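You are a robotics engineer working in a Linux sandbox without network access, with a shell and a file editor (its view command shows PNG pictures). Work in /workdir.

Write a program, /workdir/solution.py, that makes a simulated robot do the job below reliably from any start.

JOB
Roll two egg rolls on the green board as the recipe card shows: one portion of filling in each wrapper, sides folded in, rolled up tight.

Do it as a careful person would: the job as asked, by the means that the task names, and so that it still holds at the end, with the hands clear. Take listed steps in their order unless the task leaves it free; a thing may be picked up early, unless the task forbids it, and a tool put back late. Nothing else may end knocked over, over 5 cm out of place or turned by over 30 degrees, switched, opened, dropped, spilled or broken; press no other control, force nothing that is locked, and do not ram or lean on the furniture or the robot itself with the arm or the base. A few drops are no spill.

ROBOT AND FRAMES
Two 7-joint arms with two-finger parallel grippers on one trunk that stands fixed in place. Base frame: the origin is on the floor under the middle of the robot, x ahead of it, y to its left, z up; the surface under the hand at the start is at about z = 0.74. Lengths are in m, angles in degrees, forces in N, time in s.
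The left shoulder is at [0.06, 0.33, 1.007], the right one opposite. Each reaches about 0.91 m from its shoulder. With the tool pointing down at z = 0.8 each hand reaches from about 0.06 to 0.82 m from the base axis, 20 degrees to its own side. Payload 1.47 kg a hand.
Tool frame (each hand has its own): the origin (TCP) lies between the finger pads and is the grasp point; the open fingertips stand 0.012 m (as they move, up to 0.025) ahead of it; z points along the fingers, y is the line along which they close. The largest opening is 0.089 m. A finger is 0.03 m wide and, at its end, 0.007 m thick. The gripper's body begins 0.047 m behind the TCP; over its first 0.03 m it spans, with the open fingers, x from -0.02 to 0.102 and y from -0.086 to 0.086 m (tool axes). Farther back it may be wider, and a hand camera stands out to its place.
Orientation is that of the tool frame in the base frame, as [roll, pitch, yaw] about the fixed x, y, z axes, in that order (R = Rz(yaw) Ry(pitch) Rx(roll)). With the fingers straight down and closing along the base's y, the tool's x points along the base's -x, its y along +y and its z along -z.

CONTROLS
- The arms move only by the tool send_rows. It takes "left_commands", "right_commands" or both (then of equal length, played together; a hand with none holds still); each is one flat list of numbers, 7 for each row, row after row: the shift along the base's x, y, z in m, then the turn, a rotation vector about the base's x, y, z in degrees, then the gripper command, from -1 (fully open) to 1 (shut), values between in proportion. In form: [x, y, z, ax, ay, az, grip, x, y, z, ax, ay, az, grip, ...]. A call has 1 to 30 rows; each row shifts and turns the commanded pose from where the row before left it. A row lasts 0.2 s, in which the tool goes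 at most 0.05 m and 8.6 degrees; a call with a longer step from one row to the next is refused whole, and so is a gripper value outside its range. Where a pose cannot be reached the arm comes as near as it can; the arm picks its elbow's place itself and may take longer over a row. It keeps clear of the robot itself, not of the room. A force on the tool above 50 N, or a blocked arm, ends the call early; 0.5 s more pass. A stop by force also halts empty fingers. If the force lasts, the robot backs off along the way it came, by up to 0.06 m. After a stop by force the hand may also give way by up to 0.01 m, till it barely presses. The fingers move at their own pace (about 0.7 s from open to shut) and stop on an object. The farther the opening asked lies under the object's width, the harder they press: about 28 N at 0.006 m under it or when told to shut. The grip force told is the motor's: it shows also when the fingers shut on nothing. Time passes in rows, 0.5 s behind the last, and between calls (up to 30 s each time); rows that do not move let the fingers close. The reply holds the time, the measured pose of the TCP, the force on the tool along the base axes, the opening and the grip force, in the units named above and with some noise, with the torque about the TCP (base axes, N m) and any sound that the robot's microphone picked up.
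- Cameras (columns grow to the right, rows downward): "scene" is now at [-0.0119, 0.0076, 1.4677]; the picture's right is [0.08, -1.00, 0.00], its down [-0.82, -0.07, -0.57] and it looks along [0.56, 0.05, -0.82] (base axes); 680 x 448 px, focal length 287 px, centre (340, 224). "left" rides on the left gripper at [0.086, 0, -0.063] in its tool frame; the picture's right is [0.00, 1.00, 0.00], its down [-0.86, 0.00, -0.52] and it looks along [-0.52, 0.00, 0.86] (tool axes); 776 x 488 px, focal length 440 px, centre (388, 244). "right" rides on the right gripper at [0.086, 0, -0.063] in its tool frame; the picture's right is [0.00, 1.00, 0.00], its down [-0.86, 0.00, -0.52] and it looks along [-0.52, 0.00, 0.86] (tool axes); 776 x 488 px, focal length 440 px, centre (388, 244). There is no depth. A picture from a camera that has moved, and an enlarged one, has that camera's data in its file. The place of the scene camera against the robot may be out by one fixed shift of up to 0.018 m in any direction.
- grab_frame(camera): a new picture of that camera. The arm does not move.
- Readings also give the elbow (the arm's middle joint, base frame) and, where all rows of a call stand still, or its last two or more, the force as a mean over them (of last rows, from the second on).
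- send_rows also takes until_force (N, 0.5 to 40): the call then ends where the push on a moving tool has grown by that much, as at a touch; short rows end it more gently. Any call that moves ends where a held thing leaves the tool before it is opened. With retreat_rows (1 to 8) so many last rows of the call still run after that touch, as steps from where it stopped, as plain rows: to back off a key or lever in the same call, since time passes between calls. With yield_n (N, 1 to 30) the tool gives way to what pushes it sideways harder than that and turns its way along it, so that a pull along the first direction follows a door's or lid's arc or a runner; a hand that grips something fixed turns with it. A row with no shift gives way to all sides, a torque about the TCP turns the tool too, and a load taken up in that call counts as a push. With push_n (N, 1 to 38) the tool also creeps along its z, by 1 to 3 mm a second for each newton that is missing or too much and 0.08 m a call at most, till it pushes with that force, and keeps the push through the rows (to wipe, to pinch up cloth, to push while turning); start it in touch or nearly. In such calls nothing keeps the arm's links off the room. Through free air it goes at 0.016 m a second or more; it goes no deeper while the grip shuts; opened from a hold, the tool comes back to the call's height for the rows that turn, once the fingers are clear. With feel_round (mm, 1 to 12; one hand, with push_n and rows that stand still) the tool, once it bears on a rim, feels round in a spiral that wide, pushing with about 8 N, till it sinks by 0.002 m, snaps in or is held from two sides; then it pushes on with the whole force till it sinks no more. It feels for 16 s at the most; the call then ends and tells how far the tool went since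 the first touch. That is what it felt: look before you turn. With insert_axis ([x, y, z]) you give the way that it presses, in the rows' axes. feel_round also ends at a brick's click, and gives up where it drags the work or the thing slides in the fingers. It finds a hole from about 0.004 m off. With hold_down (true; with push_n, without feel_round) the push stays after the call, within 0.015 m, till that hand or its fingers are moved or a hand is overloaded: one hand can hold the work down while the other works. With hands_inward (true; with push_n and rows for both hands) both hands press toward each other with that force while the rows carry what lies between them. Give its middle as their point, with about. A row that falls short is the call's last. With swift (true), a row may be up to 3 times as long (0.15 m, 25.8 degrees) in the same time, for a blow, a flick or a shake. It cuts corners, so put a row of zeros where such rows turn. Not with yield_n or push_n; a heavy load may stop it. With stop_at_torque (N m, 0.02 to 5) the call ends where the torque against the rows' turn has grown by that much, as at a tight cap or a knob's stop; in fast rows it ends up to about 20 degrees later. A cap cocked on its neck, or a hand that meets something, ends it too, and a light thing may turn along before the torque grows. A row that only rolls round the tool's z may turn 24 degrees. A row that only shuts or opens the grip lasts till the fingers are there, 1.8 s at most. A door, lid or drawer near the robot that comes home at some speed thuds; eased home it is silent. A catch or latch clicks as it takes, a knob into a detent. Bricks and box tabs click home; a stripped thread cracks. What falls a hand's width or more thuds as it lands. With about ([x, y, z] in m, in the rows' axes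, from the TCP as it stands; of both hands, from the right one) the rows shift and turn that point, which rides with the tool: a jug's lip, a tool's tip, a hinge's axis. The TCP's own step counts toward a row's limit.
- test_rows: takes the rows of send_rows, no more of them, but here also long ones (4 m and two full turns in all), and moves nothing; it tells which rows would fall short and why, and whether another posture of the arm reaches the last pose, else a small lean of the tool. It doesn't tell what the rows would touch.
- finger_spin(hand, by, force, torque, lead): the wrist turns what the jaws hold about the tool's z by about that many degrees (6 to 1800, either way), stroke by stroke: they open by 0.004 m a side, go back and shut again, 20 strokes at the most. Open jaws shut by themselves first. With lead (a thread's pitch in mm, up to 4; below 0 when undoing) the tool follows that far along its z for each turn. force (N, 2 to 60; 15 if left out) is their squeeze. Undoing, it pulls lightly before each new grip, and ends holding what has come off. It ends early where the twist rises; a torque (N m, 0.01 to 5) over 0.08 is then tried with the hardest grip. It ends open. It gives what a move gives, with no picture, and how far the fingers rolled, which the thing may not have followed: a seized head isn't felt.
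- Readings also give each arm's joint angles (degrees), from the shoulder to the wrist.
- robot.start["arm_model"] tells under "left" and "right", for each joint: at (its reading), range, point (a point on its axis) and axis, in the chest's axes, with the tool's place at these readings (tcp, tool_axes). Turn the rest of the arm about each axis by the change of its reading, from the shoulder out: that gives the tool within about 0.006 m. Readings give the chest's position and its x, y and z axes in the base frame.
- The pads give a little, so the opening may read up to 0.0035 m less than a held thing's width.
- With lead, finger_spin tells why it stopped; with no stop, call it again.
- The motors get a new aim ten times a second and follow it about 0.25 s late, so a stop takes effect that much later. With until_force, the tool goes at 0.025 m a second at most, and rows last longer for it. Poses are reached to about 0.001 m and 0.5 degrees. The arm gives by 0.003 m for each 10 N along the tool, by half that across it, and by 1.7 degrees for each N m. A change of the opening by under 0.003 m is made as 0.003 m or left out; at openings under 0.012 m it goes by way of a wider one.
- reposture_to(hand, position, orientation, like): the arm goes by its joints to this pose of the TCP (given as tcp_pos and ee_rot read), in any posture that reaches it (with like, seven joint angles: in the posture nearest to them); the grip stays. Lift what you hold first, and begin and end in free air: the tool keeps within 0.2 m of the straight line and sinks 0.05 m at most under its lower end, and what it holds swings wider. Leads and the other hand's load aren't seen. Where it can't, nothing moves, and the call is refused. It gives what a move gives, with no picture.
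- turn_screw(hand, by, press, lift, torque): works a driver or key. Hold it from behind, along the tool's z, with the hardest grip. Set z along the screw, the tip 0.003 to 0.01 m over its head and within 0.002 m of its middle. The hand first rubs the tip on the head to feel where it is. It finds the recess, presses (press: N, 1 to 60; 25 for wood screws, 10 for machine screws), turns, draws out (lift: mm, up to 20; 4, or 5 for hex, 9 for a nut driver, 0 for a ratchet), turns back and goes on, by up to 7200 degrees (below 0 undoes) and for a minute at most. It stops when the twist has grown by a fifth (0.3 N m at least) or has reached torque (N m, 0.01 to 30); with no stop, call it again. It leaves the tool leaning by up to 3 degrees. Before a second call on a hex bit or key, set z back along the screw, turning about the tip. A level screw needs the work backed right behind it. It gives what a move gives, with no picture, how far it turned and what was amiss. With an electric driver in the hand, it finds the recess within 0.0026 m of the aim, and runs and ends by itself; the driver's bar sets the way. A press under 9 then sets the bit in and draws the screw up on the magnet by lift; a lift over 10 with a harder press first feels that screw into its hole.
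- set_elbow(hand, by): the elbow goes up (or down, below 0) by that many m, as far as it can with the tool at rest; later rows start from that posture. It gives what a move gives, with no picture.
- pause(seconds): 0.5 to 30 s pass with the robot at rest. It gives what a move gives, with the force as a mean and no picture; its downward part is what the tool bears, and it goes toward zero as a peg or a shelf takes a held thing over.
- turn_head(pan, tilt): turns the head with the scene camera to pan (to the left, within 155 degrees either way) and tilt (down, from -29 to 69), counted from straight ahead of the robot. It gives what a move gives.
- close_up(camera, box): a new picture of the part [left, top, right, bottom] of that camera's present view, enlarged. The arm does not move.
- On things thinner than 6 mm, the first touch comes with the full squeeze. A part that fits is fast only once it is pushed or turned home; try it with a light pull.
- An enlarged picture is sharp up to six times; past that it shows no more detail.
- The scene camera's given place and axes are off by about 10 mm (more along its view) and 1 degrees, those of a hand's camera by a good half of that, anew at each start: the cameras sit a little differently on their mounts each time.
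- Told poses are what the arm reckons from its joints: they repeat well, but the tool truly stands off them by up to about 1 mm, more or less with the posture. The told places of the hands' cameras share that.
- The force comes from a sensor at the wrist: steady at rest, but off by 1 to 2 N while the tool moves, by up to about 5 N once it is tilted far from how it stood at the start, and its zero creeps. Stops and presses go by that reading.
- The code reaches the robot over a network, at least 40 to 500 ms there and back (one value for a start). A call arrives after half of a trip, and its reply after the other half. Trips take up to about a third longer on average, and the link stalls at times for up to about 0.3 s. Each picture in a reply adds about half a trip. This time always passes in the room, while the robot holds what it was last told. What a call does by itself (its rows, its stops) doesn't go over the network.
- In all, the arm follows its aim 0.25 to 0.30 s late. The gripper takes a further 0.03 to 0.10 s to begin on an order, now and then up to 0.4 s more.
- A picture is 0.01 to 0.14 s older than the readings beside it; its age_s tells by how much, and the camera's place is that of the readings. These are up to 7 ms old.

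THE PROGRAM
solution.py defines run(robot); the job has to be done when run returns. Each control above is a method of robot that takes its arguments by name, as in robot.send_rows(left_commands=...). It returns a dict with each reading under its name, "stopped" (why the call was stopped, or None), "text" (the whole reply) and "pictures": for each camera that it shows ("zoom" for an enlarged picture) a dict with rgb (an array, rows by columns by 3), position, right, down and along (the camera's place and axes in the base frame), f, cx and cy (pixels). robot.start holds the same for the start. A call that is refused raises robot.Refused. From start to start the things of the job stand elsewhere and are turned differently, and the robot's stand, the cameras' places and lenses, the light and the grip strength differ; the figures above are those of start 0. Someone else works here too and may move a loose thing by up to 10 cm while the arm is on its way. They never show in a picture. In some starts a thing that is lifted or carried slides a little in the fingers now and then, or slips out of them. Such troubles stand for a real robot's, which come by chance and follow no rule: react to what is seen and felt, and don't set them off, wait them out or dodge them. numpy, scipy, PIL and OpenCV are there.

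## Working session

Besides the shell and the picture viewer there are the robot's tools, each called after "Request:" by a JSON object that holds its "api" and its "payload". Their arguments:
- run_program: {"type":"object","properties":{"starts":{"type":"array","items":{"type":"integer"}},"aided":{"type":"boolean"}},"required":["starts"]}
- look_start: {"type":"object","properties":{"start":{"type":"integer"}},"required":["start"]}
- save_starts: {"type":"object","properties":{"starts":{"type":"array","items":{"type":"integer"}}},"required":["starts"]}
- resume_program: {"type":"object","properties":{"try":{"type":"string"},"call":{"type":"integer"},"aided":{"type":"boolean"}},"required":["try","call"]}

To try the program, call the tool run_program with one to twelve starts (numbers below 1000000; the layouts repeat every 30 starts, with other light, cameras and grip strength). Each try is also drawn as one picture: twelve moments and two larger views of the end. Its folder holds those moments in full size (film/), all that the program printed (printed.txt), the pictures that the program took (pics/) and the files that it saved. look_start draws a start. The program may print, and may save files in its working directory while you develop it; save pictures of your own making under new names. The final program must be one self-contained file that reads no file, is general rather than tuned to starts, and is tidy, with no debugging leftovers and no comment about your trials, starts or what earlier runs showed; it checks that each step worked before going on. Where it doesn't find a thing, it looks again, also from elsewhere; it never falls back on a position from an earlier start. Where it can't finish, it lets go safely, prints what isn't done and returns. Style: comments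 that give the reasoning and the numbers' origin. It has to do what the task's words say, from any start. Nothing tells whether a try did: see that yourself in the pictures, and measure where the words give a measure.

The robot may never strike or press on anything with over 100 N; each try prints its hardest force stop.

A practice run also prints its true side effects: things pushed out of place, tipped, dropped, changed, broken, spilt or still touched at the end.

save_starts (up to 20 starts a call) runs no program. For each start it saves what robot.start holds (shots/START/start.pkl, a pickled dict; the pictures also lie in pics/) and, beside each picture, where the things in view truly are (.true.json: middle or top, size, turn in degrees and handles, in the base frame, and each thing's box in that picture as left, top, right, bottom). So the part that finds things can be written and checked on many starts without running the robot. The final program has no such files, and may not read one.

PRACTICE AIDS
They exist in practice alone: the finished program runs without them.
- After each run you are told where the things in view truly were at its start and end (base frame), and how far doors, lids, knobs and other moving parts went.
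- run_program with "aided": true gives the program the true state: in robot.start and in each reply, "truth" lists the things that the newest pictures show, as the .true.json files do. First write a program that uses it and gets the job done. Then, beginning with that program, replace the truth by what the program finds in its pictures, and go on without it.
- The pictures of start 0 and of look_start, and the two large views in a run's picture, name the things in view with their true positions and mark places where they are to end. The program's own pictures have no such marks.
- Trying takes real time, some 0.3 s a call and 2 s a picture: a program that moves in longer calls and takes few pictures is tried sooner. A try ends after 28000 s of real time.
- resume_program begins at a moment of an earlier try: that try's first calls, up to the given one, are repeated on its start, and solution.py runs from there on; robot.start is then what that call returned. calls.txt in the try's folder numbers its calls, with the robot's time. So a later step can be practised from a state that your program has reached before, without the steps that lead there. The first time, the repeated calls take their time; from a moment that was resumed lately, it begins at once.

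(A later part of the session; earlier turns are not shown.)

Request:
{"api": "run_program", "payload": {"starts": [0,1,2,4,6,7,8,9,10,12,13,14], "aided": true}}

```text
start 0: the program ran to its end; ended at 588 s after 344 calls; force stops 0; side effects: none; picture: runs/036_start0/film.png
truly, at the start (base frame, m): square wrapper middle [0.513, 0.282, 0.753], its own corners [[0.416, 0.399, 0.753], [0.396, 0.185, 0.753], [0.61, 0.165, 0.753], [0.63, 0.379, 0.753]], 100% lying open; square wrapper middle [0.489, 0.033, 0.753], its own corners [[0.392, 0.15, 0.753], [0.372, -0.064, 0.753], [0.586, -0.084, 0.753], [0.606, 0.13, 0.753]], 100% lying open; pork filling portion middle [0.545, -0.25, 0.756], turned -67.0 degrees; pork filling portion middle [0.609, -0.223, 0.756], turned -67.0 degrees; green rolling board middle [0.501, 0.157, 0.746], turned -95.0 degrees; square filling dish middle [0.577, -0.236, 0.746], turned -67.0 degrees; recipe card middle [0.799, 0.079, 0.873], turned -89.0 degrees; mini egg roll middle [0.44, -0.51, 0.757], turned 0.0 degrees; mini egg roll middle [0.56, -0.51, 0.757], turned 0.0 degrees; mini egg roll middle [0.44, -0.562, 0.757], turned 0.0 degrees
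truly, at the end (base frame, m): square wrapper middle [0.583, 0.202, 0.771], its own corners [[0.597, 0.23, 0.783], [0.608, 0.161, 0.78], [0.593, 0.21, 0.755], [0.592, 0.188, 0.756]], 13% lying open; square wrapper middle [0.569, -0.036, 0.772], its own corners [[0.595, -0.024, 0.77], [0.558, -0.108, 0.768], [0.559, -0.044, 0.753], [0.554, -0.014, 0.753]], 16% lying open; pork filling portion middle [0.587, 0.201, 0.774], turned -80.0 degrees; mini egg roll middle [0.44, -0.51, 0.757], turned 0.0 degrees; mini egg roll middle [0.44, -0.562, 0.757], turned 0.0 degrees; mini egg roll middle [0.44, -0.614, 0.757], turned 0.0 degrees; mini egg roll middle [0.44, -0.666, 0.757], turned 0.0 degrees; small baking sheet middle [0.5, -0.588, 0.745], turned -90.0 degrees; mini egg roll middle [0.56, -0.51, 0.757], turned 0.0 degrees; mini egg roll middle [0.56, -0.562, 0.757], turned 0.0 degrees; rack leg middle [0.43, -0.8, 0.783], turned -90.0 degrees; mini egg roll middle [0.56, -0.614, 0.757], turned 0.0 degrees; mini egg roll middle [0.56, -0.666, 0.757], turned 0.0 degrees; rack leg middle [0.43, -0.84, 0.783], turned -90.0 degrees

start 1: the program ran to its end; ended at 688 s after 347 calls; force stops 0; side effects: none; picture: runs/036_start1/film.png
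truly, at the start (base frame, m): square wrapper middle [0.609, 0.299, 0.753], its own corners [[0.51, 0.414, 0.753], [0.494, 0.2, 0.753], [0.709, 0.184, 0.753], [0.724, 0.399, 0.753]], 100% lying open; square wrapper middle [0.591, 0.05, 0.753], its own corners [[0.492, 0.165, 0.753], [0.476, -0.05, 0.753], [0.691, -0.065, 0.753], [0.706, 0.149, 0.753]], 100% lying open; pork filling portion middle [0.604, -0.251, 0.756], turned -98.0 degrees; pork filling portion middle [0.673, -0.26, 0.756], turned -98.0 degrees; green rolling board middle [0.6, 0.175, 0.746], turned -94.0 degrees; square filling dish middle [0.639, -0.255, 0.746], turned -98.0 degrees
truly, at the end (base frame, m): square wrapper middle [0.682, 0.224, 0.771], its own corners [[0.691, 0.255, 0.781], [0.719, 0.169, 0.777], [0.692, 0.231, 0.755], [0.693, 0.211, 0.756]], 13% lying open; square wrapper middle [0.719, -0.015, 0.771], its own corners [[0.741, 0.017, 0.773], [0.735, -0.047, 0.764], [0.719, -0.018, 0.753], [0.718, -0.013, 0.753]], 13% lying open; mini egg roll middle [0.54, -0.51, 0.757], turned 0.0 degrees; mini egg roll middle [0.54, -0.562, 0.757], turned 0.0 degrees; mini egg roll middle [0.54, -0.614, 0.757], turned 0.0 degrees; mini egg roll middle [0.54, -0.666, 0.757], turned 0.0 degrees; small baking sheet middle [0.6, -0.588, 0.745], turned -90.0 degrees; rack leg middle [0.53, -0.8, 0.783], turned -90.0 degrees

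start 2: the program ran to its end; ended at 544 s after 316 calls; force stops 0; side effects: none; picture: runs/036_start2/film.png
truly, at the start (base frame, m): square wrapper middle [0.566, 0.341, 0.753], its own corners [[0.456, 0.447, 0.753], [0.46, 0.232, 0.753], [0.675, 0.236, 0.753], [0.671, 0.451, 0.753]], 100% lying open; square wrapper middle [0.571, 0.091, 0.753], its own corners [[0.461, 0.197, 0.753], [0.465, -0.018, 0.753], [0.68, -0.014, 0.753], [0.676, 0.201, 0.753]], 100% lying open; pork filling portion middle [0.496, -0.155, 0.756], turned -91.0 degrees; pork filling portion middle [0.566, -0.156, 0.756], turned -91.0 degrees; green rolling board middle [0.568, 0.216, 0.746], turned -89.0 degrees; square filling dish middle [0.531, -0.155, 0.746], turned -91.0 degrees; mini egg roll middle [0.49, -0.41, 0.757], turned 0.0 degrees; mini egg roll middle [0.61, -0.41, 0.757], turned 0.0 degrees; recipe card middle [0.86, 0.279, 0.873], turned -95.0 degrees
truly, at the end (base frame, m): square wrapper middle [0.67, 0.248, 0.77], its own corners [[0.682, 0.292, 0.762], [0.699, 0.228, 0.764], [0.659, 0.251, 0.753], [0.662, 0.257, 0.753]], 16% lying open; square wrapper middle [0.675, 0.019, 0.771], its own corners [[0.701, 0.071, 0.759], [0.672, 0.001, 0.759], [0.666, 0.031, 0.753], [0.665, 0.034, 0.753]], 14% lying open; mini egg roll middle [0.49, -0.514, 0.757], turned 0.0 degrees; mini egg roll middle [0.49, -0.566, 0.757], turned 0.0 degrees; mini egg roll middle [0.49, -0.462, 0.757], turned 0.0 degrees; rack leg middle [0.48, -0.7, 0.783], turned -90.0 degrees; mini egg roll middle [0.49, -0.41, 0.757], turned 0.0 degrees; rack leg middle [0.48, -0.74, 0.783], turned -90.0 degrees; small baking sheet middle [0.55, -0.488, 0.745], turned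 -90.0 degrees; leg block middle [0.48, -0.76, 0.75], turned -90.0 degrees; mini egg roll middle [0.61, -0.514, 0.757], turned 0.0 degrees; mini egg roll middle [0.61, -0.566, 0.757], turned 0.0 degrees; mini egg roll middle [0.61, -0.462, 0.757], turned 0.0 degrees; mini egg roll middle [0.61, -0.41, 0.757], turned 0.0 degrees
Not done: the left roll: the left arm does not reach [0.694 0.254 0.789]

start 4: the program ran to its end; ended at 709 s after 364 calls; force stops 0; side effects: none; picture: runs/036_start4/film.png
truly, at the start (base frame, m): square wrapper middle [0.59, 0.209, 0.753], its own corners [[0.49, 0.323, 0.753], [0.476, 0.109, 0.753], [0.69, 0.094, 0.753], [0.705, 0.309, 0.753]], 100% lying open; square wrapper middle [0.574, -0.041, 0.753], its own corners [[0.474, 0.074, 0.753], [0.459, -0.141, 0.753], [0.674, -0.155, 0.753], [0.688, 0.059, 0.753]], 100% lying open; pork filling portion middle [0.585, -0.306, 0.756], turned -74.0 degrees; pork filling portion middle [0.652, -0.286, 0.756], turned -74.0 degrees; green rolling board middle [0.582, 0.084, 0.746], turned -94.0 degrees; square filling dish middle [0.619, -0.296, 0.746], turned -74.0 degrees
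truly, at the end (base frame, m): square wrapper middle [0.683, 0.211, 0.77], its own corners [[0.701, 0.246, 0.768], [0.706, 0.173, 0.76], [0.665, 0.222, 0.755], [0.678, 0.208, 0.753]], 14% lying open; square wrapper middle [0.603, -0.049, 0.768], its own corners [[0.578, 0.001, 0.769], [0.581, -0.084, 0.779], [0.656, -0.048, 0.755], [0.646, -0.065, 0.757]], 20% lying open; mini egg roll middle [0.54, -0.56, 0.757], turned 0.0 degrees; mini egg roll middle [0.54, -0.612, 0.757], turned 0.0 degrees; mini egg roll middle [0.54, -0.664, 0.757], turned 0.0 degrees; mini egg roll middle [0.54, -0.716, 0.757], turned 0.0 degrees; small baking sheet middle [0.6, -0.638, 0.745], turned -90.0 degrees
Not done: the right roll: stroke limit

start 6: the program ran to its end; ended at 922 s after 468 calls; force stops 0; side effects: none; picture: runs/036_start6/film.png
truly, at the start (base frame, m): square wrapper middle [0.513, 0.287, 0.753], its own corners [[0.407, 0.396, 0.753], [0.405, 0.181, 0.753], [0.62, 0.179, 0.753], [0.622, 0.394, 0.753]], 100% lying open; square wrapper middle [0.511, 0.037, 0.753], its own corners [[0.405, 0.146, 0.753], [0.403, -0.069, 0.753], [0.618, -0.071, 0.753], [0.62, 0.144, 0.753]], 100% lying open; pork filling portion middle [0.472, -0.218, 0.756], turned -96.0 degrees; pork filling portion middle [0.541, -0.226, 0.756], turned -96.0 degrees; green rolling board middle [0.512, 0.162, 0.746], turned -91.0 degrees; square filling dish middle [0.506, -0.222, 0.746], turned -96.0 degrees; mini egg roll middle [0.49, -0.46, 0.757], turned 0.0 degrees; mini egg roll middle [0.49, -0.512, 0.757], turned 0.0 degrees
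truly, at the end (base frame, m): square wrapper middle [0.553, 0.246, 0.768], its own corners [[0.532, 0.269, 0.785], [0.553, 0.185, 0.781], [0.583, 0.269, 0.755], [0.586, 0.271, 0.765]], 17% lying open; square wrapper middle [0.543, -0.024, 0.767], its own corners [[0.522, 0.023, 0.768], [0.518, -0.052, 0.776], [0.59, -0.024, 0.754], [0.59, -0.02, 0.755]], 19% lying open; mini egg roll middle [0.49, -0.512, 0.757], turned 0.0 degrees; mini egg roll middle [0.49, -0.564, 0.757], turned 0.0 degrees; mini egg roll middle [0.49, -0.46, 0.757], turned 0.0 degrees; mini egg roll middle [0.49, -0.616, 0.757], turned 0.0 degrees; rack leg middle [0.48, -0.75, 0.783], turned -90.0 degrees; small baking sheet middle [0.55, -0.538, 0.745], turned -90.0 degrees; mini egg roll middle [0.61, -0.512, 0.757], turned 0.0 degrees; mini egg roll middle [0.61, -0.564, 0.757], turned 0.0 degrees; mini egg roll middle [0.61, -0.46, 0.757], turned 0.0 degrees; mini egg roll middle [0.61, -0.616, 0.757], turned 0.0 degrees; leg block middle [0.48, -0.81, 0.75], turned -90.0 degrees
Not done: the right roll: stroke limit
Not done: the left roll: stroke limit

start 7: the program ran to its end; ended at 873 s after 434 calls; force stops 0; side effects: none; picture: runs/036_start7/film.png
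truly, at the start (base frame, m): square wrapper middle [0.482, 0.239, 0.753], its own corners [[0.375, 0.348, 0.753], [0.373, 0.133, 0.753], [0.588, 0.13, 0.753], [0.59, 0.345, 0.753]], 100% lying open; square wrapper middle [0.479, -0.011, 0.753], its own corners [[0.373, 0.098, 0.753], [0.371, -0.117, 0.753], [0.586, -0.12, 0.753], [0.588, 0.095, 0.753]], 100% lying open; pork filling portion middle [0.499, -0.268, 0.756], turned -78.0 degrees; pork filling portion middle [0.568, -0.253, 0.756], turned -78.0 degrees; square filling dish middle [0.534, -0.261, 0.746], turned -78.0 degrees; green rolling board middle [0.481, 0.114, 0.746], turned -91.0 degrees; mini egg roll middle [0.51, -0.51, 0.757], turned 0.0 degrees; mini egg roll middle [0.39, -0.51, 0.757], turned 0.0 degrees; mini egg roll middle [0.51, -0.562, 0.757], turned 0.0 degrees; recipe card middle [0.783, 0.137, 0.873], turned -86.0 degrees; mini egg roll middle [0.39, -0.562, 0.757], turned 0.0 degrees; small baking sheet middle [0.45, -0.588, 0.745], turned -90.0 degrees; mini egg roll middle [0.51, -0.614, 0.757], turned 0.0 degrees; mini egg roll middle [0.39, -0.614, 0.757], turned 0.0 degrees
truly, at the end (base frame, m): square wrapper middle [0.577, 0.222, 0.769], its own corners [[0.584, 0.27, 0.763], [0.606, 0.173, 0.757], [0.577, 0.214, 0.753], [0.566, 0.233, 0.753]], 15% lying open; square wrapper middle [0.597, -0.043, 0.771], its own corners [[0.622, -0.018, 0.769], [0.611, -0.097, 0.761], [0.574, -0.041, 0.752], [0.577, -0.047, 0.753]], 17% lying open; pork filling portion middle [0.58, 0.228, 0.769], turned -74.0 degrees; mini egg roll middle [0.39, -0.51, 0.757], turned 0.0 degrees; mini egg roll middle [0.39, -0.562, 0.757], turned 0.0 degrees; mini egg roll middle [0.39, -0.614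, 0.757], turned 0.0 degrees; mini egg roll middle [0.39, -0.666, 0.757], turned 0.0 degrees; small baking sheet middle [0.45, -0.588, 0.745], turned -90.0 degrees; mini egg roll middle [0.51, -0.51, 0.757], turned 0.0 degrees; mini egg roll middle [0.51, -0.562, 0.757], turned 0.0 degrees; mini egg roll middle [0.51, -0.614, 0.757], turned 0.0 degrees; mini egg roll middle [0.51, -0.666, 0.757], turned 0.0 degrees; leg block middle [0.38, -0.86, 0.75], turned -90.0 degrees
Not done: the right roll: the right arm does not reach [ 0.616 -0.043  0.788]

start 8: the program ran to its end; ended at 548 s after 315 calls; force stops 0; side effects: none; picture: runs/036_start8/film.png
truly, at the start (base frame, m): square wrapper middle [0.484, 0.233, 0.753], its own corners [[0.365, 0.327, 0.753], [0.389, 0.114, 0.753], [0.603, 0.139, 0.753], [0.578, 0.352, 0.753]], 100% lying open; square wrapper middle [0.512, -0.015, 0.753], its own corners [[0.393, 0.079, 0.753], [0.418, -0.135, 0.753], [0.632, -0.11, 0.753], [0.607, 0.104, 0.753]], 100% lying open; pork filling portion middle [0.384, -0.321, 0.756], turned -89.0 degrees; pork filling portion middle [0.454, -0.32, 0.756], turned -89.0 degrees; green rolling board middle [0.498, 0.109, 0.746], turned -83.0 degrees; square filling dish middle [0.419, -0.321, 0.746], turned -89.0 degrees; recipe card middle [0.782, 0.055, 0.873], turned -89.0 degrees; mini egg roll middle [0.44, -0.56, 0.757], turned 0.0 degrees
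truly, at the end (base frame, m): square wrapper middle [0.586, 0.238, 0.77], its own corners [[0.592, 0.276, 0.764], [0.616, 0.212, 0.761], [0.586, 0.234, 0.753], [0.573, 0.25, 0.754]], 15% lying open; square wrapper middle [0.621, -0.035, 0.77], its own corners [[0.643, -0.005, 0.77], [0.644, -0.077, 0.763], [0.603, -0.029, 0.753], [0.607, -0.043, 0.755]], 15% lying open; pork filling portion middle [0.589, 0.242, 0.77], turned -72.0 degrees; mini egg roll middle [0.44, -0.56, 0.757], turned 0.0 degrees; mini egg roll middle [0.44, -0.612, 0.757], turned 0.0 degrees; mini egg roll middle [0.44, -0.664, 0.757], turned 0.0 degrees; mini egg roll middle [0.44, -0.716, 0.757], turned 0.0 degrees; small baking sheet middle [0.5, -0.638, 0.745], turned -90.0 degrees; square filling dish middle [0.419, -0.321, 0.746], turned -89.0 degrees; mini egg roll middle [0.56, -0.56, 0.757], turned 0.0 degrees; mini egg roll middle [0.56, -0.612, 0.757], turned 0.0 degrees; mini egg roll middle [0.56, -0.664, 0.757], turned 0.0 degrees; rack leg middle [0.43, -0.85, 0.783], turned -90.0 degrees; mini egg roll middle [0.56, -0.716, 0.757], turned 0.0 degrees
Not done: the right roll: the right arm does not reach [ 0.639 -0.033  0.789]

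start 9: the program ran to its end; ended at 492 s after 283 calls; force stops 0; side effects: none; picture: runs/036_start9/film.png
truly, at the start (base frame, m): square wrapper middle [0.516, 0.345, 0.753], its own corners [[0.425, 0.467, 0.753], [0.394, 0.255, 0.753], [0.607, 0.223, 0.753], [0.638, 0.436, 0.753]], 100% lying open; square wrapper middle [0.48, 0.098, 0.753], its own corners [[0.389, 0.22, 0.753], [0.358, 0.007, 0.753], [0.57, -0.024, 0.753], [0.602, 0.189, 0.753]], 100% lying open; pork filling portion middle [0.513, -0.214, 0.756], turned -110.0 degrees; pork filling portion middle [0.579, -0.238, 0.756], turned -110.0 degrees; green rolling board middle [0.498, 0.222, 0.746], turned -98.0 degrees; square filling dish middle [0.546, -0.226, 0.746], turned -110.0 degrees; mini egg roll middle [0.44, -0.46, 0.757], turned 0.0 degrees; mini egg roll middle [0.56, -0.46, 0.757], turned 0.0 degrees; recipe card middle [0.828, 0.166, 0.873], turned -83.0 degrees; mini egg roll middle [0.44, -0.512, 0.757], turned 0.0 degrees
truly, at the end (base frame, m): square wrapper middle [0.504, 0.383, 0.758], its own corners [[0.426, 0.426, 0.776], [0.424, 0.414, 0.782], [0.601, 0.343, 0.755], [0.599, 0.339, 0.757]], 51% lying open; square wrapper middle [0.566, 0.022, 0.769], its own corners [[0.596, 0.061, 0.76], [0.569, -0.042, 0.773], [0.561, 0.022, 0.753], [0.561, 0.027, 0.753]], 17% lying open; pork filling portion middle [0.437, 0.414, 0.765], turned -112.0 degrees; mini egg roll middle [0.44, -0.512, 0.757], turned 0.0 degrees; mini egg roll middle [0.44, -0.564, 0.757], turned 0.0 degrees; mini egg roll middle [0.44, -0.46, 0.757], turned 0.0 degrees; mini egg roll middle [0.44, -0.616, 0.757], turned 0.0 degrees; small baking sheet middle [0.5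, -0.538, 0.745], turned -90.0 degrees; mini egg roll middle [0.56, -0.512, 0.757], turned 0.0 degrees; mini egg roll middle [0.56, -0.564, 0.757], turned 0.0 degrees; mini egg roll middle [0.56, -0.46, 0.757], turned 0.0 degrees; mini egg roll middle [0.56, -0.616, 0.757], turned 0.0 degrees; leg block middle [0.43, -0.81, 0.75], turned -90.0 degrees
Not done: the right roll: the left arm does not reach [0.588 0.011 0.789]
Not done: the left roll: the left arm met something: stopped in row 8 (left hand): the arm was blocked (forearm on something outside); the commanded pose is now the measured one

start 10: the program ran to its end; ended at 751 s after 401 calls; force stops 0; side effects: rolling board was pushed out of place; picture: runs/036_start10/film.png
truly, at the start (base frame, m): square wrapper middle [0.398, 0.272, 0.753], its own corners [[0.299, 0.388, 0.753], [0.283, 0.173, 0.753], [0.497, 0.156, 0.753], [0.514, 0.371, 0.753]], 100% lying open; square wrapper middle [0.379, 0.023, 0.753], its own corners [[0.28, 0.138, 0.753], [0.263, -0.076, 0.753], [0.477, -0.093, 0.753], [0.494, 0.122, 0.753]], 100% lying open; pork filling portion middle [0.452, -0.261, 0.756], turned -84.0 degrees; pork filling portion middle [0.522, -0.254, 0.756], turned -84.0 degrees; square filling dish middle [0.487, -0.257, 0.746], turned -84.0 degrees; green rolling board middle [0.388, 0.147, 0.746], turned -94.0 degrees; recipe card middle [0.693, 0.191, 0.873], turned -86.0 degrees; mini egg roll middle [0.46, -0.51, 0.757], turned 0.0 degrees; mini egg roll middle [0.34, -0.51, 0.757], turned 0.0 degrees
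truly, at the end (base frame, m): square wrapper middle [0.395, 0.17, 0.762], its own corners [[0.39, 0.177, 0.764], [0.394, 0.164, 0.763], [0.468, 0.201, 0.755], [0.466, 0.183, 0.766]], 31% lying open; square wrapper middle [0.498, -0.031, 0.771], its own corners [[0.52, -0.001, 0.775], [0.505, -0.049, 0.759], [0.489, -0.027, 0.753], [0.483, -0.047, 0.758]], 13% lying open; pork filling portion middle [0.377, 0.16, 0.771], turned -66.0 degrees; mini egg roll middle [0.34, -0.51, 0.757], turned 0.0 degrees; mini egg roll middle [0.34, -0.562, 0.757], turned 0.0 degrees; mini egg roll middle [0.34, -0.614, 0.757], turned 0.0 degrees; mini egg roll middle [0.34, -0.666, 0.757], turned 0.0 degrees; small baking sheet middle [0.4, -0.588, 0.745], turned -90.0 degrees; mini egg roll middle [0.46, -0.51, 0.757], turned 0.0 degrees; mini egg roll middle [0.46, -0.562, 0.757], turned 0.0 degrees; mini egg roll middle [0.46, -0.614, 0.757], turned 0.0 degrees; mini egg roll middle [0.46, -0.666, 0.757], turned 0.0 degrees; leg block middle [0.33, -0.86, 0.75], turned -90.0 degrees; square filling dish middle [0.487, -0.257, 0.746], turned -84.0 degrees
Not done: the left roll: stroke limit

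start 12: the program ran to its end; ended at 662 s after 369 calls; force stops 0; side effects: none; picture: runs/036_start12/film.png
truly, at the start (base frame, m): square wrapper middle [0.423, 0.153, 0.753], its own corners [[0.317, 0.261, 0.753], [0.315, 0.046, 0.753], [0.53, 0.044, 0.753], [0.532, 0.259, 0.753]], 100% lying open; square wrapper middle [0.421, -0.097, 0.753], its own corners [[0.314, 0.011, 0.753], [0.312, -0.204, 0.753], [0.527, -0.206, 0.753], [0.529, 0.009, 0.753]], 100% lying open; pork filling portion middle [0.373, -0.357, 0.756], turned -93.0 degrees; pork filling portion middle [0.443, -0.36, 0.756], turned -93.0 degrees; square filling dish middle [0.408, -0.359, 0.746], turned -93.0 degrees; green rolling board middle [0.422, 0.028, 0.746], turned -91.0 degrees; recipe card middle [0.693, -0.072, 0.873], turned -89.0 degrees; mini egg roll middle [0.46, -0.61, 0.757], turned 0.0 degrees; mini egg roll middle [0.34, -0.61, 0.757], turned 0.0 degrees; mini egg roll middle [0.46, -0.662, 0.757], turned 0.0 degrees; mini egg roll middle [0.34, -0.662, 0.757], turned 0.0 degrees
truly, at the end (base frame, m): square wrapper middle [0.533, 0.164, 0.77], its own corners [[0.541, 0.198, 0.765], [0.551, 0.098, 0.762], [0.526, 0.148, 0.753], [0.516, 0.15, 0.753]], 16% lying open; square wrapper middle [0.453, -0.108, 0.767], its own corners [[0.421, -0.071, 0.768], [0.436, -0.142, 0.776], [0.501, -0.098, 0.754], [0.498, -0.094, 0.755]], 20% lying open; pork filling portion middle [0.534, 0.171, 0.77], turned -73.0 degrees; mini egg roll middle [0.34, -0.61, 0.757], turned 0.0 degrees; mini egg roll middle [0.34, -0.662, 0.757], turned 0.0 degrees; mini egg roll middle [0.34, -0.714, 0.757], turned 0.0 degrees; mini egg roll middle [0.46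, -0.61, 0.757], turned 0.0 degrees; small baking sheet middle [0.4, -0.688, 0.745], turned -90.0 degrees; mini egg roll middle [0.46, -0.662, 0.757], turned 0.0 degrees; square filling dish middle [0.408, -0.359, 0.746], turned -93.0 degrees; mini egg roll middle [0.34, -0.766, 0.757], turned 0.0 degrees; mini egg roll middle [0.46, -0.714, 0.757], turned 0.0 degrees; mini egg roll middle [0.46, -0.766, 0.757], turned 0.0 degrees; rack leg middle [0.33, -0.9, 0.783], turned -90.0 degrees
Not done: the right roll: stroke limit

start 13: the program ran to its end; ended at 565 s after 345 calls; force stops 0; side effects: none; picture: runs/036_start13/film.png
truly, at the start (base frame, m): square wrapper middle [0.377, 0.298, 0.753], its own corners [[0.253, 0.386, 0.753], [0.29, 0.174, 0.753], [0.501, 0.211, 0.753], [0.465, 0.422, 0.753]], 100% lying open; square wrapper middle [0.42, 0.052, 0.753], its own corners [[0.296, 0.139, 0.753], [0.332, -0.072, 0.753], [0.544, -0.036, 0.753], [0.507, 0.176, 0.753]], 100% lying open; pork filling portion middle [0.419, -0.268, 0.756], turned -100.0 degrees; pork filling portion middle [0.488, -0.28, 0.756], turned -100.0 degrees; green rolling board middle [0.399, 0.175, 0.746], turned -80.0 degrees; square filling dish middle [0.454, -0.274, 0.746], turned -100.0 degrees; recipe card middle [0.705, 0.061, 0.873], turned -90.0 degrees; mini egg roll middle [0.46, -0.51, 0.757], turned 0.0 degrees; mini egg roll middle [0.34, -0.51, 0.757], turned 0.0 degrees; mini egg roll middle [0.46, -0.562, 0.757], turned 0.0 degrees
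truly, at the end (base frame, m): square wrapper middle [0.478, 0.271, 0.77], its own corners [[0.477, 0.307, 0.758], [0.497, 0.243, 0.757], [0.472, 0.269, 0.753], [0.471, 0.271, 0.753]], 13% lying open; square wrapper middle [0.525, 0.003, 0.77], its own corners [[0.539, 0.056, 0.755], [0.541, -0.009, 0.764], [0.517, 0.009, 0.753], [0.514, 0.015, 0.753]], 14% lying open; pork filling portion middle [0.483, 0.269, 0.77], turned -68.0 degrees; mini egg roll middle [0.34, -0.51, 0.757], turned 0.0 degrees; mini egg roll middle [0.34, -0.562, 0.757], turned 0.0 degrees; mini egg roll middle [0.34, -0.614, 0.757], turned 0.0 degrees; mini egg roll middle [0.34, -0.666, 0.757], turned 0.0 degrees; small baking sheet middle [0.4, -0.588, 0.745], turned -90.0 degrees; mini egg roll middle [0.46, -0.51, 0.757], turned 0.0 degrees; mini egg roll middle [0.46, -0.562, 0.757], turned 0.0 degrees; mini egg roll middle [0.46, -0.614, 0.757], turned 0.0 degrees; mini egg roll middle [0.46, -0.666, 0.757], turned 0.0 degrees; square filling dish middle [0.454, -0.274, 0.746], turned -100.0 degrees; leg block middle [0.33, -0.86, 0.75], turned -90.0 degrees

start 14: the program ran to its end; ended at 662 s after 396 calls; force stops 0; side effects: none; picture: runs/036_start14/film.png
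truly, at the start (base frame, m): square wrapper middle [0.422, 0.339, 0.753], its own corners [[0.308, 0.44, 0.753], [0.322, 0.225, 0.753], [0.536, 0.239, 0.753], [0.523, 0.453, 0.753]], 100% lying open; square wrapper middle [0.438, 0.09, 0.753], its own corners [[0.324, 0.19, 0.753], [0.338, -0.024, 0.753], [0.552, -0.011, 0.753], [0.539, 0.204, 0.753]], 100% lying open; pork filling portion middle [0.487, -0.207, 0.756], turned -59.0 degrees; pork filling portion middle [0.547, -0.17, 0.756], turned -59.0 degrees; square filling dish middle [0.517, -0.188, 0.746], turned -59.0 degrees; green rolling board middle [0.43, 0.215, 0.746], turned -86.0 degrees; recipe card middle [0.74, 0.281, 0.873], turned -94.0 degrees; mini egg roll middle [0.51, -0.46, 0.757], turned 0.0 degrees; mini egg roll middle [0.39, -0.46, 0.757], turned 0.0 degrees; mini egg roll middle [0.51, -0.512, 0.757], turned 0.0 degrees; mini egg roll middle [0.39, -0.512, 0.757], turned 0.0 degrees; small baking sheet middle [0.45, -0.538, 0.745], turned -90.0 degrees; mini egg roll middle [0.51, -0.564, 0.757], turned 0.0 degrees
truly, at the end (base frame, m): square wrapper middle [0.533, 0.266, 0.771], its own corners [[0.545, 0.289, 0.77], [0.56, 0.246, 0.764], [0.533, 0.261, 0.753], [0.525, 0.282, 0.753]], 13% lying open; square wrapper middle [0.541, 0.053, 0.769], its own corners [[0.554, 0.103, 0.765], [0.558, 0.017, 0.756], [0.54, 0.038, 0.753], [0.531, 0.04, 0.753]], 16% lying open; pork filling portion middle [0.536, 0.267, 0.773], turned -72.0 degrees; mini egg roll middle [0.39, -0.512, 0.757], turned 0.0 degrees; mini egg roll middle [0.39, -0.564, 0.757], turned 0.0 degrees; mini egg roll middle [0.39, -0.46, 0.757], turned 0.0 degrees; mini egg roll middle [0.39, -0.616, 0.757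], turned 0.0 degrees; small baking sheet middle [0.45, -0.538, 0.745], turned -90.0 degrees; rack leg middle [0.38, -0.75, 0.783], turned -90.0 degrees; mini egg roll middle [0.51, -0.512, 0.757], turned 0.0 degrees; mini egg roll middle [0.51, -0.564, 0.757], turned 0.0 degrees; mini egg roll middle [0.51, -0.46, 0.757], turned 0.0 degrees; mini egg roll middle [0.51, -0.616, 0.757], turned 0.0 degrees; leg block middle [0.38, -0.81, 0.75], turned -90.0 degrees; green rolling board middle [0.441, 0.218, 0.746], turned -86.0 degrees
```

```bash
cd /workdir/dev2; python3 an.py 036
```

```text
start0 R nose 10 F 14 l1 -0.001 l2 -0.004 l3 -0.007 lane l -> R02 L211 W104 fc177 sk-1 t1
    c0 -1 mu 10 5 17 12 24 -15 1 30 21 |tilt 2 31 53 80 98 128 156 175 165 |c 63 Fmin 12 -> R03 L147 W135 fc121 sk-3 t164
    c0 1 mu -5 -5 22 16 15 -7 -13 0 29 39 |tilt 170 161 139 116 95 66 41 18 3 9 |c 76 Fmin 12 -> R04 L83 W134 fc58 sk0 t28
    c0 -1 mu -7 9 39 33 29 29 39 40 |tilt 22 5 12 11 11 12 13 12 |c 58 Fmin 11 ABORT -> R05 L74 W136 fc52 sk-2 t28
 lane l -> R06 L76 W136 fc53 sk-0 t29
    c0 2 mu 25 25 36 33 15 7 -9 0 17 |tilt 29 2 14 34 57 79 100 121 125 |c 67 Fmin 11 -> R07 L62 W132 fc-18 sk-4 t84

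start0 L nose 6 F 10 l1 -0.004 l2 0 l3 -0.003 lane r -> L02 L209 W104 fc176 sk1 t1
    c0 -1 mu 18 -2 25 15 15 -10 45 52 |tilt 0 30 48 74 100 129 144 151 |c 52 Fmin 8 ABORT -> L03 L158 W124 fc121 sk-0 t179
    c0 0 mu 15 20 31 33 9 1 20 47 32 |tilt 175 148 134 106 81 54 26 5 13 |c 64 Fmin 9 -> L04 L102 W122 fc74 sk-2 t30
    c0 3 mu 26 5 -5 25 24 24 2 8 17 8 |tilt 28 2 30 49 73 95 119 145 170 175 |c 79 Fmin 8 -> L05 L56 W125 fc5 sk0 t161

start1 R nose 10 F 10 l1 -0.001 l2 0 l3 -0.007 lane l -> R02 L210 W102 fc178 sk1 t1
    c0 1 mu 18 -2 27 24 15 10 7 3 2 |tilt 0 30 48 47 71 95 118 143 159 |c 56 Fmin 9 -> R03 L152 W121 fc128 sk-0 t151
    c0 -1 mu -12 -9 5 31 26 -4 1 -10 1 26 |tilt 157 175 149 130 108 85 62 37 14 2 |c 70 Fmin 8 -> R04 L87 W122 fc64 sk1 t28
    c0 -1 mu 12 9 44 43 |tilt 26 1 12 15 |c 29 Fmin 9 ABORT -> R05 L81 W124 fc60 sk-0 t38
    c0 -8 mu -21 1 27 33 24 5 18 6 -13 |tilt 32 7 11 25 37 57 76 97 111 |c 59 Fmin 8 -> R06 L52 W122 fc-4 sk-0 t99

start1 L nose 6 F 14 l1 -0.004 l2 -0.004 l3 -0.003 lane l -> L02 L210 W105 fc176 sk2 t1
    c0 1 mu 21 9 20 17 13 -6 36 50 |tilt 1 31 56 81 109 139 156 163 |c 57 Fmin 12 ABORT -> L03 L157 W124 fc128 sk4 t161
    c0 -1 mu -7 55 55 |tilt 173 179 173 |c 23 Fmin 12 ABORT -> L04 L156 W124 fc122 sk4 t178
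    c0 -8 mu 16 22 30 24 8 24 47 16 4 |tilt 174 149 128 102 74 54 32 3 21 |c 58 Fmin 12 -> L05 L104 W125 fc74 sk6 t32
 lane l -> L06 L102 W125 fc73 sk7 t32
    c0 4 mu 15 12 -4 31 11 19 19 38 10 -1 |tilt 29 1 28 42 69 88 102 119 164 176 |c 84 Fmin 12 -> L07 L55 W128 fc5 sk-1 t162

start2 R nose 10 F 14 l1 -0.001 l2 -0.004 l3 -0.003 lane l -> R02 L211 W104 fc179 sk1 t1
    c0 -1 mu 16 5 21 5 3 -20 20 22 13 |tilt 1 32 52 75 103 136 164 175 157 |c 61 Fmin 10 -> R03 L150 W116 fc124 sk-0 t169
    c0 1 mu 5 0 22 6 -5 -8 -33 25 38 29 |tilt 178 154 131 103 77 50 18 2 23 37 |c 75 Fmin 11 -> R04 L87 W125 fc59 sk-1 t1
    c0 2 mu 19 25 19 8 18 -5 -18 18 -2 3 |tilt 1 22 38 60 80 106 128 148 175 174 |c 74 Fmin 12 -> R05 L59 W125 fc-14 sk-6 t167

start2 L nose 6 F 10 l1 -0.004 l2 0 l3 -0.007 lane l -> L02 L212 W104 fc179 sk-0 t1
    c0 0 mu 21 2 25 23 25 -24 41 62 |tilt 0 30 53 78 103 136 154 170 |c 54 Fmin 6 ABORT -> L03 L156 W120 fc126 sk3 t174
    c0 -2 mu 7 13 9 11 6 -10 19 15 19 |tilt 173 146 120 94 69 42 18 9 23 |c 63 Fmin 8 -> L04 L88 W120 fc61 sk-1 t16
    c0 1 mu 28 33 9 12 -1 -2 -8 21 45 60 |tilt 14 37 65 88 114 144 169 173 168 168 |c 84 Fmin 7 -> L05 L66 W122 fc-13 sk4 t174
 lane l  !! Not done: the left roll: the left arm does not reach [0.694 0.254 0.789]

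start4 R nose 6 F 14 l1 -0.004 l2 -0.004 l3 -0.007 lane l -> R02 L211 W106 fc178 sk3 t0
    c0 0 mu 25 16 17 15 13 13 51 48 |tilt 1 32 54 80 108 135 152 156 |c 64 Fmin 13 ABORT -> R03 L156 W122 fc127 sk1 t167
    c0 3 mu 0 26 45 56 |tilt 171 168 160 154 |c 37 Fmin 13 ABORT -> R04 L154 W123 fc121 sk-1 t175
 lane l -> R05 L153 W122 fc121 sk-0 t174
    c0 -3 mu -9 1 16 18 10 -12 7 10 15 38 |tilt 179 151 129 103 76 47 23 2 28 36 |c 72 Fmin 12 -> R06 L87 W124 fc58 sk-0 t3
    c0 1 mu 19 4 28 38 40 |tilt 1 27 43 60 62 |c 38 Fmin 13 ABORT -> R07 L87 W123 fc57 sk-0 t23
    c0 5 mu 22 23 28 35 41 40 |tilt 25 0 23 38 40 41 |c 61 Fmin 13 ABORT -> R08 L84 W124 fc57 sk-1 t45
 lane l -> R09 L84 W124 fc55 sk-2 t45

start4 L nose 10 F 10 l1 -0.001 l2 0 l3 -0.003 lane l -> L02 L193 W104 fc175 sk-2 t1
    c0 0 mu 10 0 20 15 12 -24 39 21 34 |tilt 0 31 55 81 106 149 172 161 146 |c 62 Fmin 5 -> L03 L158 W122 fc124 sk1 t169
    c0 5 mu 4 14 1 7 11 4 -4 16 38 17 |tilt 167 141 115 91 66 39 8 16 34 53 |c 80 Fmin 8 -> L04 L88 W129 fc60 sk-1 t22
    c0 1 mu 7 25 10 10 7 -11 -26 26 23 33 |tilt 23 45 71 90 114 141 167 177 161 153 |c 79 Fmin 6 -> L05 L61 W120 fc-16 sk1 t171
  !! Not done: the right roll: stroke limit

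start6 R nose 6 F 10 l1 -0.001 l2 -0.004 l3 -0.007 lane l -> R02 L210 W103 fc179 sk-1 t1
    c0 1 mu 17 1 20 27 19 -19 51 42 |tilt 0 30 55 80 104 135 149 157 |c 59 Fmin 7 ABORT -> R03 L155 W119 fc130 sk1 t159
    c0 2 mu 0 19 25 6 19 9 -12 32 36 22 |tilt 163 169 148 118 93 68 39 20 2 23 |c 80 Fmin 8 -> R04 L86 W120 fc62 sk-2 t9
    c0 1 mu 10 15 37 37 43 |tilt 8 19 35 47 52 |c 38 Fmin 9 ABORT -> R05 L82 W122 fc58 sk-3 t27
 lane l -> R06 L82 W122 fc58 sk-3 t27
    c0 5 mu 22 25 39 41 |tilt 27 2 11 11 |c 35 Fmin 10 ABORT -> R07 L79 W122 fc54 sk-2 t29
    c0 0 mu 13 5 42 43 |tilt 27 2 9 10 |c 30 Fmin 9 ABORT -> R08 L76 W122 fc52 sk-1 t32
 lane l -> R09 L77 W122 fc52 sk-1 t32

start6 L nose 10 F 14 l1 -0.004 l2 0 l3 -0.003 lane r -> L02 L212 W104 fc178 sk-0 t1
 lane r -> L03 L211 W104 fc178 sk-1 t1
    c0 0 mu 24 8 22 13 7 -12 15 53 29 |tilt 0 31 53 78 107 146 169 178 157 |c 61 Fmin 11 -> L04 L153 W120 fc123 sk4 t175
 lane r -> L05 L153 W120 fc124 sk2 t176
    c0 2 mu 3 6 0 12 9 -13 -11 30 24 32 |tilt 171 144 118 96 71 42 16 3 26 36 |c 72 Fmin 12 -> L06 L91 W120 fc60 sk2 t2
 lane l -> L07 L88 W120 fc61 sk1 t3
    c0 0 mu 7 10 31 37 38 |tilt 1 26 41 48 54 |c 28 Fmin 13 ABORT -> L08 L87 W120 fc60 sk2 t27
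    c0 4 mu 14 9 21 25 39 40 |tilt 26 2 25 34 39 40 |c 53 Fmin 12 ABORT -> L09 L85 W122 fc58 sk1 t51
 lane l -> L10 L85 W121 fc58 sk-0 t51
    c0 6 mu 12 0 14 35 39 34 41 40 |tilt 49 18 6 13 17 17 17 16 |c 74 Fmin 13 ABORT -> L11 L67 W126 fc41 sk1 t25
 lane l -> L12 L67 W125 fc42 sk0 t22
  !! Not done: the right roll: stroke limit
Not done: the left roll: stroke limit

start7 R nose 6 F 10 l1 -0.004 l2 0 l3 -0.003 lane l -> R02 L210 W104 fc175 sk2 t1
    c0 -1 mu 20 -1 27 19 22 -12 58 62 |tilt 0 29 48 76 102 138 150 154 |c 55 Fmin 7 ABORT -> R03 L158 W127 fc127 sk2 t159
    c0 3 mu -5 37 25 18 27 3 -2 11 11 12 |tilt 162 173 153 127 102 72 46 23 5 24 |c 83 Fmin 8 -> R04 L88 W125 fc58 sk-1 t3
    c0 0 mu 17 9 22 30 10 -6 -32 26 23 42 |tilt 4 30 50 72 99 124 149 167 174 172 |c 84 Fmin 7 -> R05 L65 W120 fc-12 sk-1 t167
 lane l
start7 L nose 10 F 14 l1 -0.001 l2 -0.004 l3 -0.007 lane r -> L02 L210 W103 fc177 sk1 t1
    c0 2 mu 18 8 28 24 47 57 |tilt 1 32 50 37 50 53 |c 32 Fmin 13 ABORT -> L03 L207 W107 fc173 sk-0 t1
    c0 5 mu 27 9 19 23 -9 -12 -6 60 54 |tilt 1 26 48 71 101 127 153 164 162 |c 71 Fmin 12 -> L04 L151 W122 fc123 sk5 t157
 lane r -> L05 L150 W122 fc123 sk5 t157
    c0 5 mu 1 23 27 10 21 -8 -22 2 30 27 |tilt 165 167 140 118 97 68 37 12 10 28 |c 77 Fmin 11 -> L06 L83 W135 fc57 sk4 t8
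    c0 4 mu 17 20 36 18 18 -11 -13 -18 32 35 |tilt 4 25 37 62 83 110 134 164 176 177 |c 76 Fmin 12 -> L07 L59 W129 fc-10 sk-1 t159
  !! Not done: the right roll: the right arm does not reach [ 0.616 -0.043  0.788]

start8 R nose 6 F 10 l1 -0.001 l2 0 l3 -0.003 lane l -> R02 L210 W104 fc175 sk-0 t1
    c0 0 mu 12 -3 27 12 16 -19 52 55 |tilt 1 30 47 75 102 131 146 153 |c 57 Fmin 8 ABORT -> R03 L157 W122 fc123 sk-1 t158
    c0 4 mu -1 30 21 6 25 4 -10 32 27 13 |tilt 161 172 150 125 102 73 45 24 4 27 |c 83 Fmin 8 -> R04 L86 W122 fc55 sk1 t6
    c0 3 mu 26 21 11 16 15 -14 -31 35 29 32 |tilt 5 33 54 79 103 131 157 174 165 157 |c 79 Fmin 7 -> R05 L62 W118 fc-16 sk-1 t173
 lane l
start8 L nose 10 F 14 l1 -0.004 l2 -0.004 l3 -0.007 lane r -> L02 L211 W104 fc177 sk1 t1
    c0 -1 mu 6 1 25 20 31 51 18 6 -22 |tilt 0 31 52 45 57 68 97 118 142 |c 57 Fmin 11 -> L03 L158 W128 fc130 sk3 t144
    c0 1 mu 0 -10 1 14 23 -3 -12 6 13 12 |tilt 150 177 151 129 106 77 53 26 1 20 |c 75 Fmin 13 -> L04 L90 W129 fc62 sk1 t8
    c0 1 mu 9 1 26 31 20 -5 -31 0 11 31 |tilt 4 23 44 54 74 100 125 150 172 176 |c 80 Fmin 11 -> L05 L56 W128 fc-9 sk-3 t167
  !! Not done: the right roll: the right arm does not reach [ 0.639 -0.033  0.789]

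start9 R nose 10 F 10 l1 -0.004 l2 -0.004 l3 -0.007 lane r -> R02 L211 W104 fc177 sk-1 t0
    c0 0 mu 20 0 30 27 28 29 25 -2 -5 |tilt 0 30 48 44 61 75 96 115 135 |c 53 Fmin 8 -> R03 L153 W122 fc126 sk1 t138
    c0 10 mu 38 |tilt 154 |c 10 Fmin 1 ABORT -> R04 L156 W125 fc117 sk-0 t162
    c0 -8 mu -11 8 15 2 7 10 12 0 15 |tilt 166 168 141 117 92 67 37 8 6 |c 59 Fmin 8 -> R05 L90 W132 fc53 sk1 t3
    c0 11 mu 15 |tilt 12 |c 11 Fmin 9 ABORT -> R06 L93 W132 fc55 sk3 t14
    c0 3 mu 41 28 18 11 16 13 -1 -12 8 24 |tilt 24 7 33 56 80 103 129 156 177 166 |c 79 Fmin 7 -> R07 L70 W132 fc-11 sk-1 t177
 lane l
start9 L nose 6 F 14 l1 -0.001 l2 0 l3 -0.003 lane l -> L02 L210 W103 fc178 sk1 t1
 lane l -> L03 L210 W103 fc178 sk0 t1
    c0 -1 mu 10 1 23 34 |tilt 0 31 53 76 |c 24 Fmin 13  !! Not done: the right roll: the left arm does not reach [0.588 0.011 0.789]
Not done: the left roll: the left arm met something: stopped in row 8 (left hand): the arm was blocked (forearm on something outside); the commanded pose is now the measured one

start10 R nose 10 F 10 l1 -0.004 l2 0 l3 -0.003 lane l -> R02 L212 W105 fc172 sk2 t1
    c0 -1 mu 7 -3 29 21 39 59 |tilt 0 28 45 42 51 53 |c 28 Fmin 7 ABORT -> R03 L211 W109 fc168 sk2 t0
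    c0 2 mu 15 42 43 |tilt 1 2 2 |c 34 Fmin 9 ABORT -> R04 L212 W108 fc168 sk3 t0
 lane l -> R05 L202 W108 fc168 sk3 t0
    c0 -4 mu 5 13 15 14 0 -11 20 15 20 |tilt 1 26 45 69 95 121 147 173 171 |c 57 Fmin 7 -> R06 L153 W124 fc118 sk2 t149
    c0 2 mu 0 -12 6 39 20 0 -5 1 3 3 |tilt 151 180 155 139 114 90 69 44 19 1 |c 73 Fmin 8 -> R07 L83 W124 fc55 sk3 t25
    c0 -3 mu 0 2 27 31 27 5 8 2 -3 |tilt 23 4 21 39 58 75 95 123 149 |c 71 Fmin 7 -> R08 L59 W122 fc-17 sk-1 t134

start10 L nose 6 F 14 l1 -0.001 l2 -0.004 l3 -0.007 lane r -> L02 L209 W104 fc174 sk-0 t1
    c0 -2 mu 14 11 17 15 14 -18 41 56 |tilt 2 32 54 79 105 137 149 159 |c 55 Fmin 11 ABORT -> L03 L150 W114 fc123 sk3 t151
    c0 -3 mu -6 38 27 42 38 |tilt 157 179 163 141 124 |c 32 Fmin 13 ABORT -> L04 L146 W112 fc117 sk3 t146
    c0 1 mu 6 44 31 24 43 38 |tilt 149 171 169 151 145 129 |c 51 Fmin 13 ABORT -> L05 L144 W112 fc113 sk2 t128
 lane r -> L06 L144 W113 fc114 sk1 t128
    c0 4 mu 17 3 21 38 43 |tilt 130 162 173 158 157 |c 44 Fmin 12 ABORT -> L07 L134 W116 fc102 sk5 t142
    c0 7 mu 9 52 57 |tilt 145 165 175 |c 30 Fmin 11 ABORT -> L08 L131 W115 fc95 sk12 t152
 lane r -> L09 L130 W116 fc95 sk11 t152
  !! Not done: the left roll: stroke limit

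start12 R nose 6 F 10 l1 -0.004 l2 0 l3 -0.007 lane l -> R02 L211 W103 fc179 sk0 t1
    c0 1 mu 14 0 21 18 13 -19 33 54 56 |tilt 1 30 52 79 105 131 153 156 158 |c 62 Fmin 8 -> R03 L154 W116 fc129 sk-2 t150
    c0 0 mu -13 45 21 25 20 9 10 -7 6 29 |tilt 154 175 154 129 104 79 63 36 12 3 |c 73 Fmin 9 -> R04 L87 W120 fc62 sk-0 t20
    c0 0 mu 19 21 42 42 |tilt 21 4 16 17 |c 32 Fmin 10 ABORT -> R05 L83 W120 fc58 sk-1 t23
 lane l -> R06 L82 W121 fc58 sk-1 t24
    c0 -7 mu -3 24 39 41 |tilt 20 2 9 8 |c 24 Fmin 9 ABORT -> R07 L80 W122 fc56 sk0 t29
    c0 -14 mu -8 9 34 42 41 |tilt 27 2 7 8 8 |c 31 Fmin 8 ABORT -> R08 L77 W122 fc54 sk1 t33
 lane l -> R09 L77 W122 fc54 sk-0 t33

start12 L nose 10 F 14 l1 -0.001 l2 -0.004 l3 -0.003 lane r -> L02 L210 W104 fc179 sk1 t1
    c0 1 mu 14 3 24 15 26 -3 0 30 20 |tilt 0 31 52 49 65 99 123 150 169 |c 63 Fmin 0 -> L03 L153 W118 fc124 sk7 t147
    c0 6 mu 6 12 14 17 24 11 10 -3 8 29 |tilt 152 177 152 129 108 89 65 36 8 4 |c 76 Fmin 12 -> L04 L82 W124 fc55 sk3 t5
    c0 4 mu 11 -1 27 38 40 |tilt 4 26 38 44 51 |c 33 Fmin 13 ABORT -> L05 L78 W124 fc51 sk3 t18
    c0 7 mu 30 23 26 34 17 9 -24 -17 8 |tilt 19 12 30 44 66 89 119 146 153 |c 70 Fmin 10 -> L06 L60 W128 fc-18 sk4 t142
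  !! Not done: the right roll: stroke limit

start13 R nose 6 F 10 l1 -0.004 l2 0 l3 -0.003 lane l -> R02 L211 W104 fc178 sk0 t0
    c0 -2 mu 16 -4 21 10 3 -6 41 51 |tilt 0 29 50 77 102 129 143 159 |c 53 Fmin 9 ABORT -> R03 L156 W120 fc126 sk1 t165
    c0 5 mu -5 56 30 0 12 9 -2 32 27 36 |tilt 171 170 140 112 89 62 36 14 14 30 |c 80 Fmin 9 -> R04 L86 W124 fc60 sk-1 t2
    c0 0 mu 8 3 34 38 42 |tilt 1 28 41 45 46 |c 42 Fmin 9 ABORT -> R05 L86 W124 fc61 sk-3 t16
 lane l -> R06 L86 W124 fc61 sk-2 t17
    c0 4 mu 11 16 28 36 38 2 -17 -5 18 32 |tilt 15 10 34 50 67 92 115 138 156 164 |c 81 Fmin 7 -> R07 L59 W126 fc-13 sk0 t151

start13 L nose 10 F 14 l1 -0.001 l2 -0.004 l3 -0.007 lane r -> L02 L212 W104 fc177 sk-1 t1
    c0 1 mu 17 1 27 21 9 5 8 17 -10 |tilt 1 25 46 46 78 103 128 150 173 |c 58 Fmin 12 -> L03 L150 W118 fc125 sk3 t153
    c0 1 mu -2 0 11 20 12 -20 -22 4 20 33 |tilt 160 171 145 127 100 71 46 22 1 16 |c 72 Fmin 12 -> L04 L87 W119 fc63 sk-2 t22
    c0 0 mu 15 18 25 33 17 12 -4 -7 -4 19 |tilt 20 6 24 40 63 84 106 127 154 162 |c 77 Fmin 12 -> L05 L55 W122 fc-10 sk-3 t150

start14 R nose 10 F 14 l1 -0.004 l2 -0.004 l3 -0.007 lane l -> R02 L212 W105 fc178 sk2 t1
    c0 0 mu 18 -3 20 9 -3 6 26 31 27 |tilt 1 26 44 68 93 130 156 177 167 |c 58 Fmin 13 -> R03 L154 W130 fc125 sk-3 t177
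    c0 -2 mu 5 2 8 8 0 -11 -14 7 22 28 |tilt 176 148 123 98 73 46 18 8 31 46 |c 71 Fmin 12 -> R04 L88 W136 fc59 sk-1 t16
    c0 0 mu 31 22 3 26 22 0 -16 15 9 21 |tilt 12 39 66 80 95 125 151 170 165 155 |c 75 Fmin 10 -> R05 L58 W141 fc-9 sk2 t169

start14 L nose 6 F 10 l1 -0.001 l2 0 l3 -0.003 lane r -> L02 L212 W104 fc179 sk0 t1
    c0 -1 mu 14 0 25 15 22 -25 41 57 |tilt 1 30 48 75 99 131 143 157 |c 53 Fmin 7 ABORT -> L03 L155 W116 fc130 sk0 t156
    c0 -3 mu 2 26 34 27 30 43 26 -5 -17 10 |tilt 159 176 150 128 108 115 91 65 41 25 |c 68 Fmin 8 -> L04 L96 W120 fc70 sk1 t57
    c0 -2 mu -8 -15 0 36 37 40 |tilt 53 27 4 6 7 7 |c 53 Fmin 9 ABORT -> L05 L82 W123 fc58 sk0 t35
 lane r -> L06 L82 W124 fc59 sk-1 t36
    c0 3 mu -8 3 45 37 |tilt 32 6 5 6 |c 33 Fmin 9 ABORT -> L07 L78 W124 fc53 sk-1 t36
    c0 -5 mu -16 21 31 29 20 8 27 14 10 |tilt 32 10 7 25 44 63 79 91 102 |c 63 Fmin 7 -> L08 L54 W120 fc-5 sk-2 t89
```

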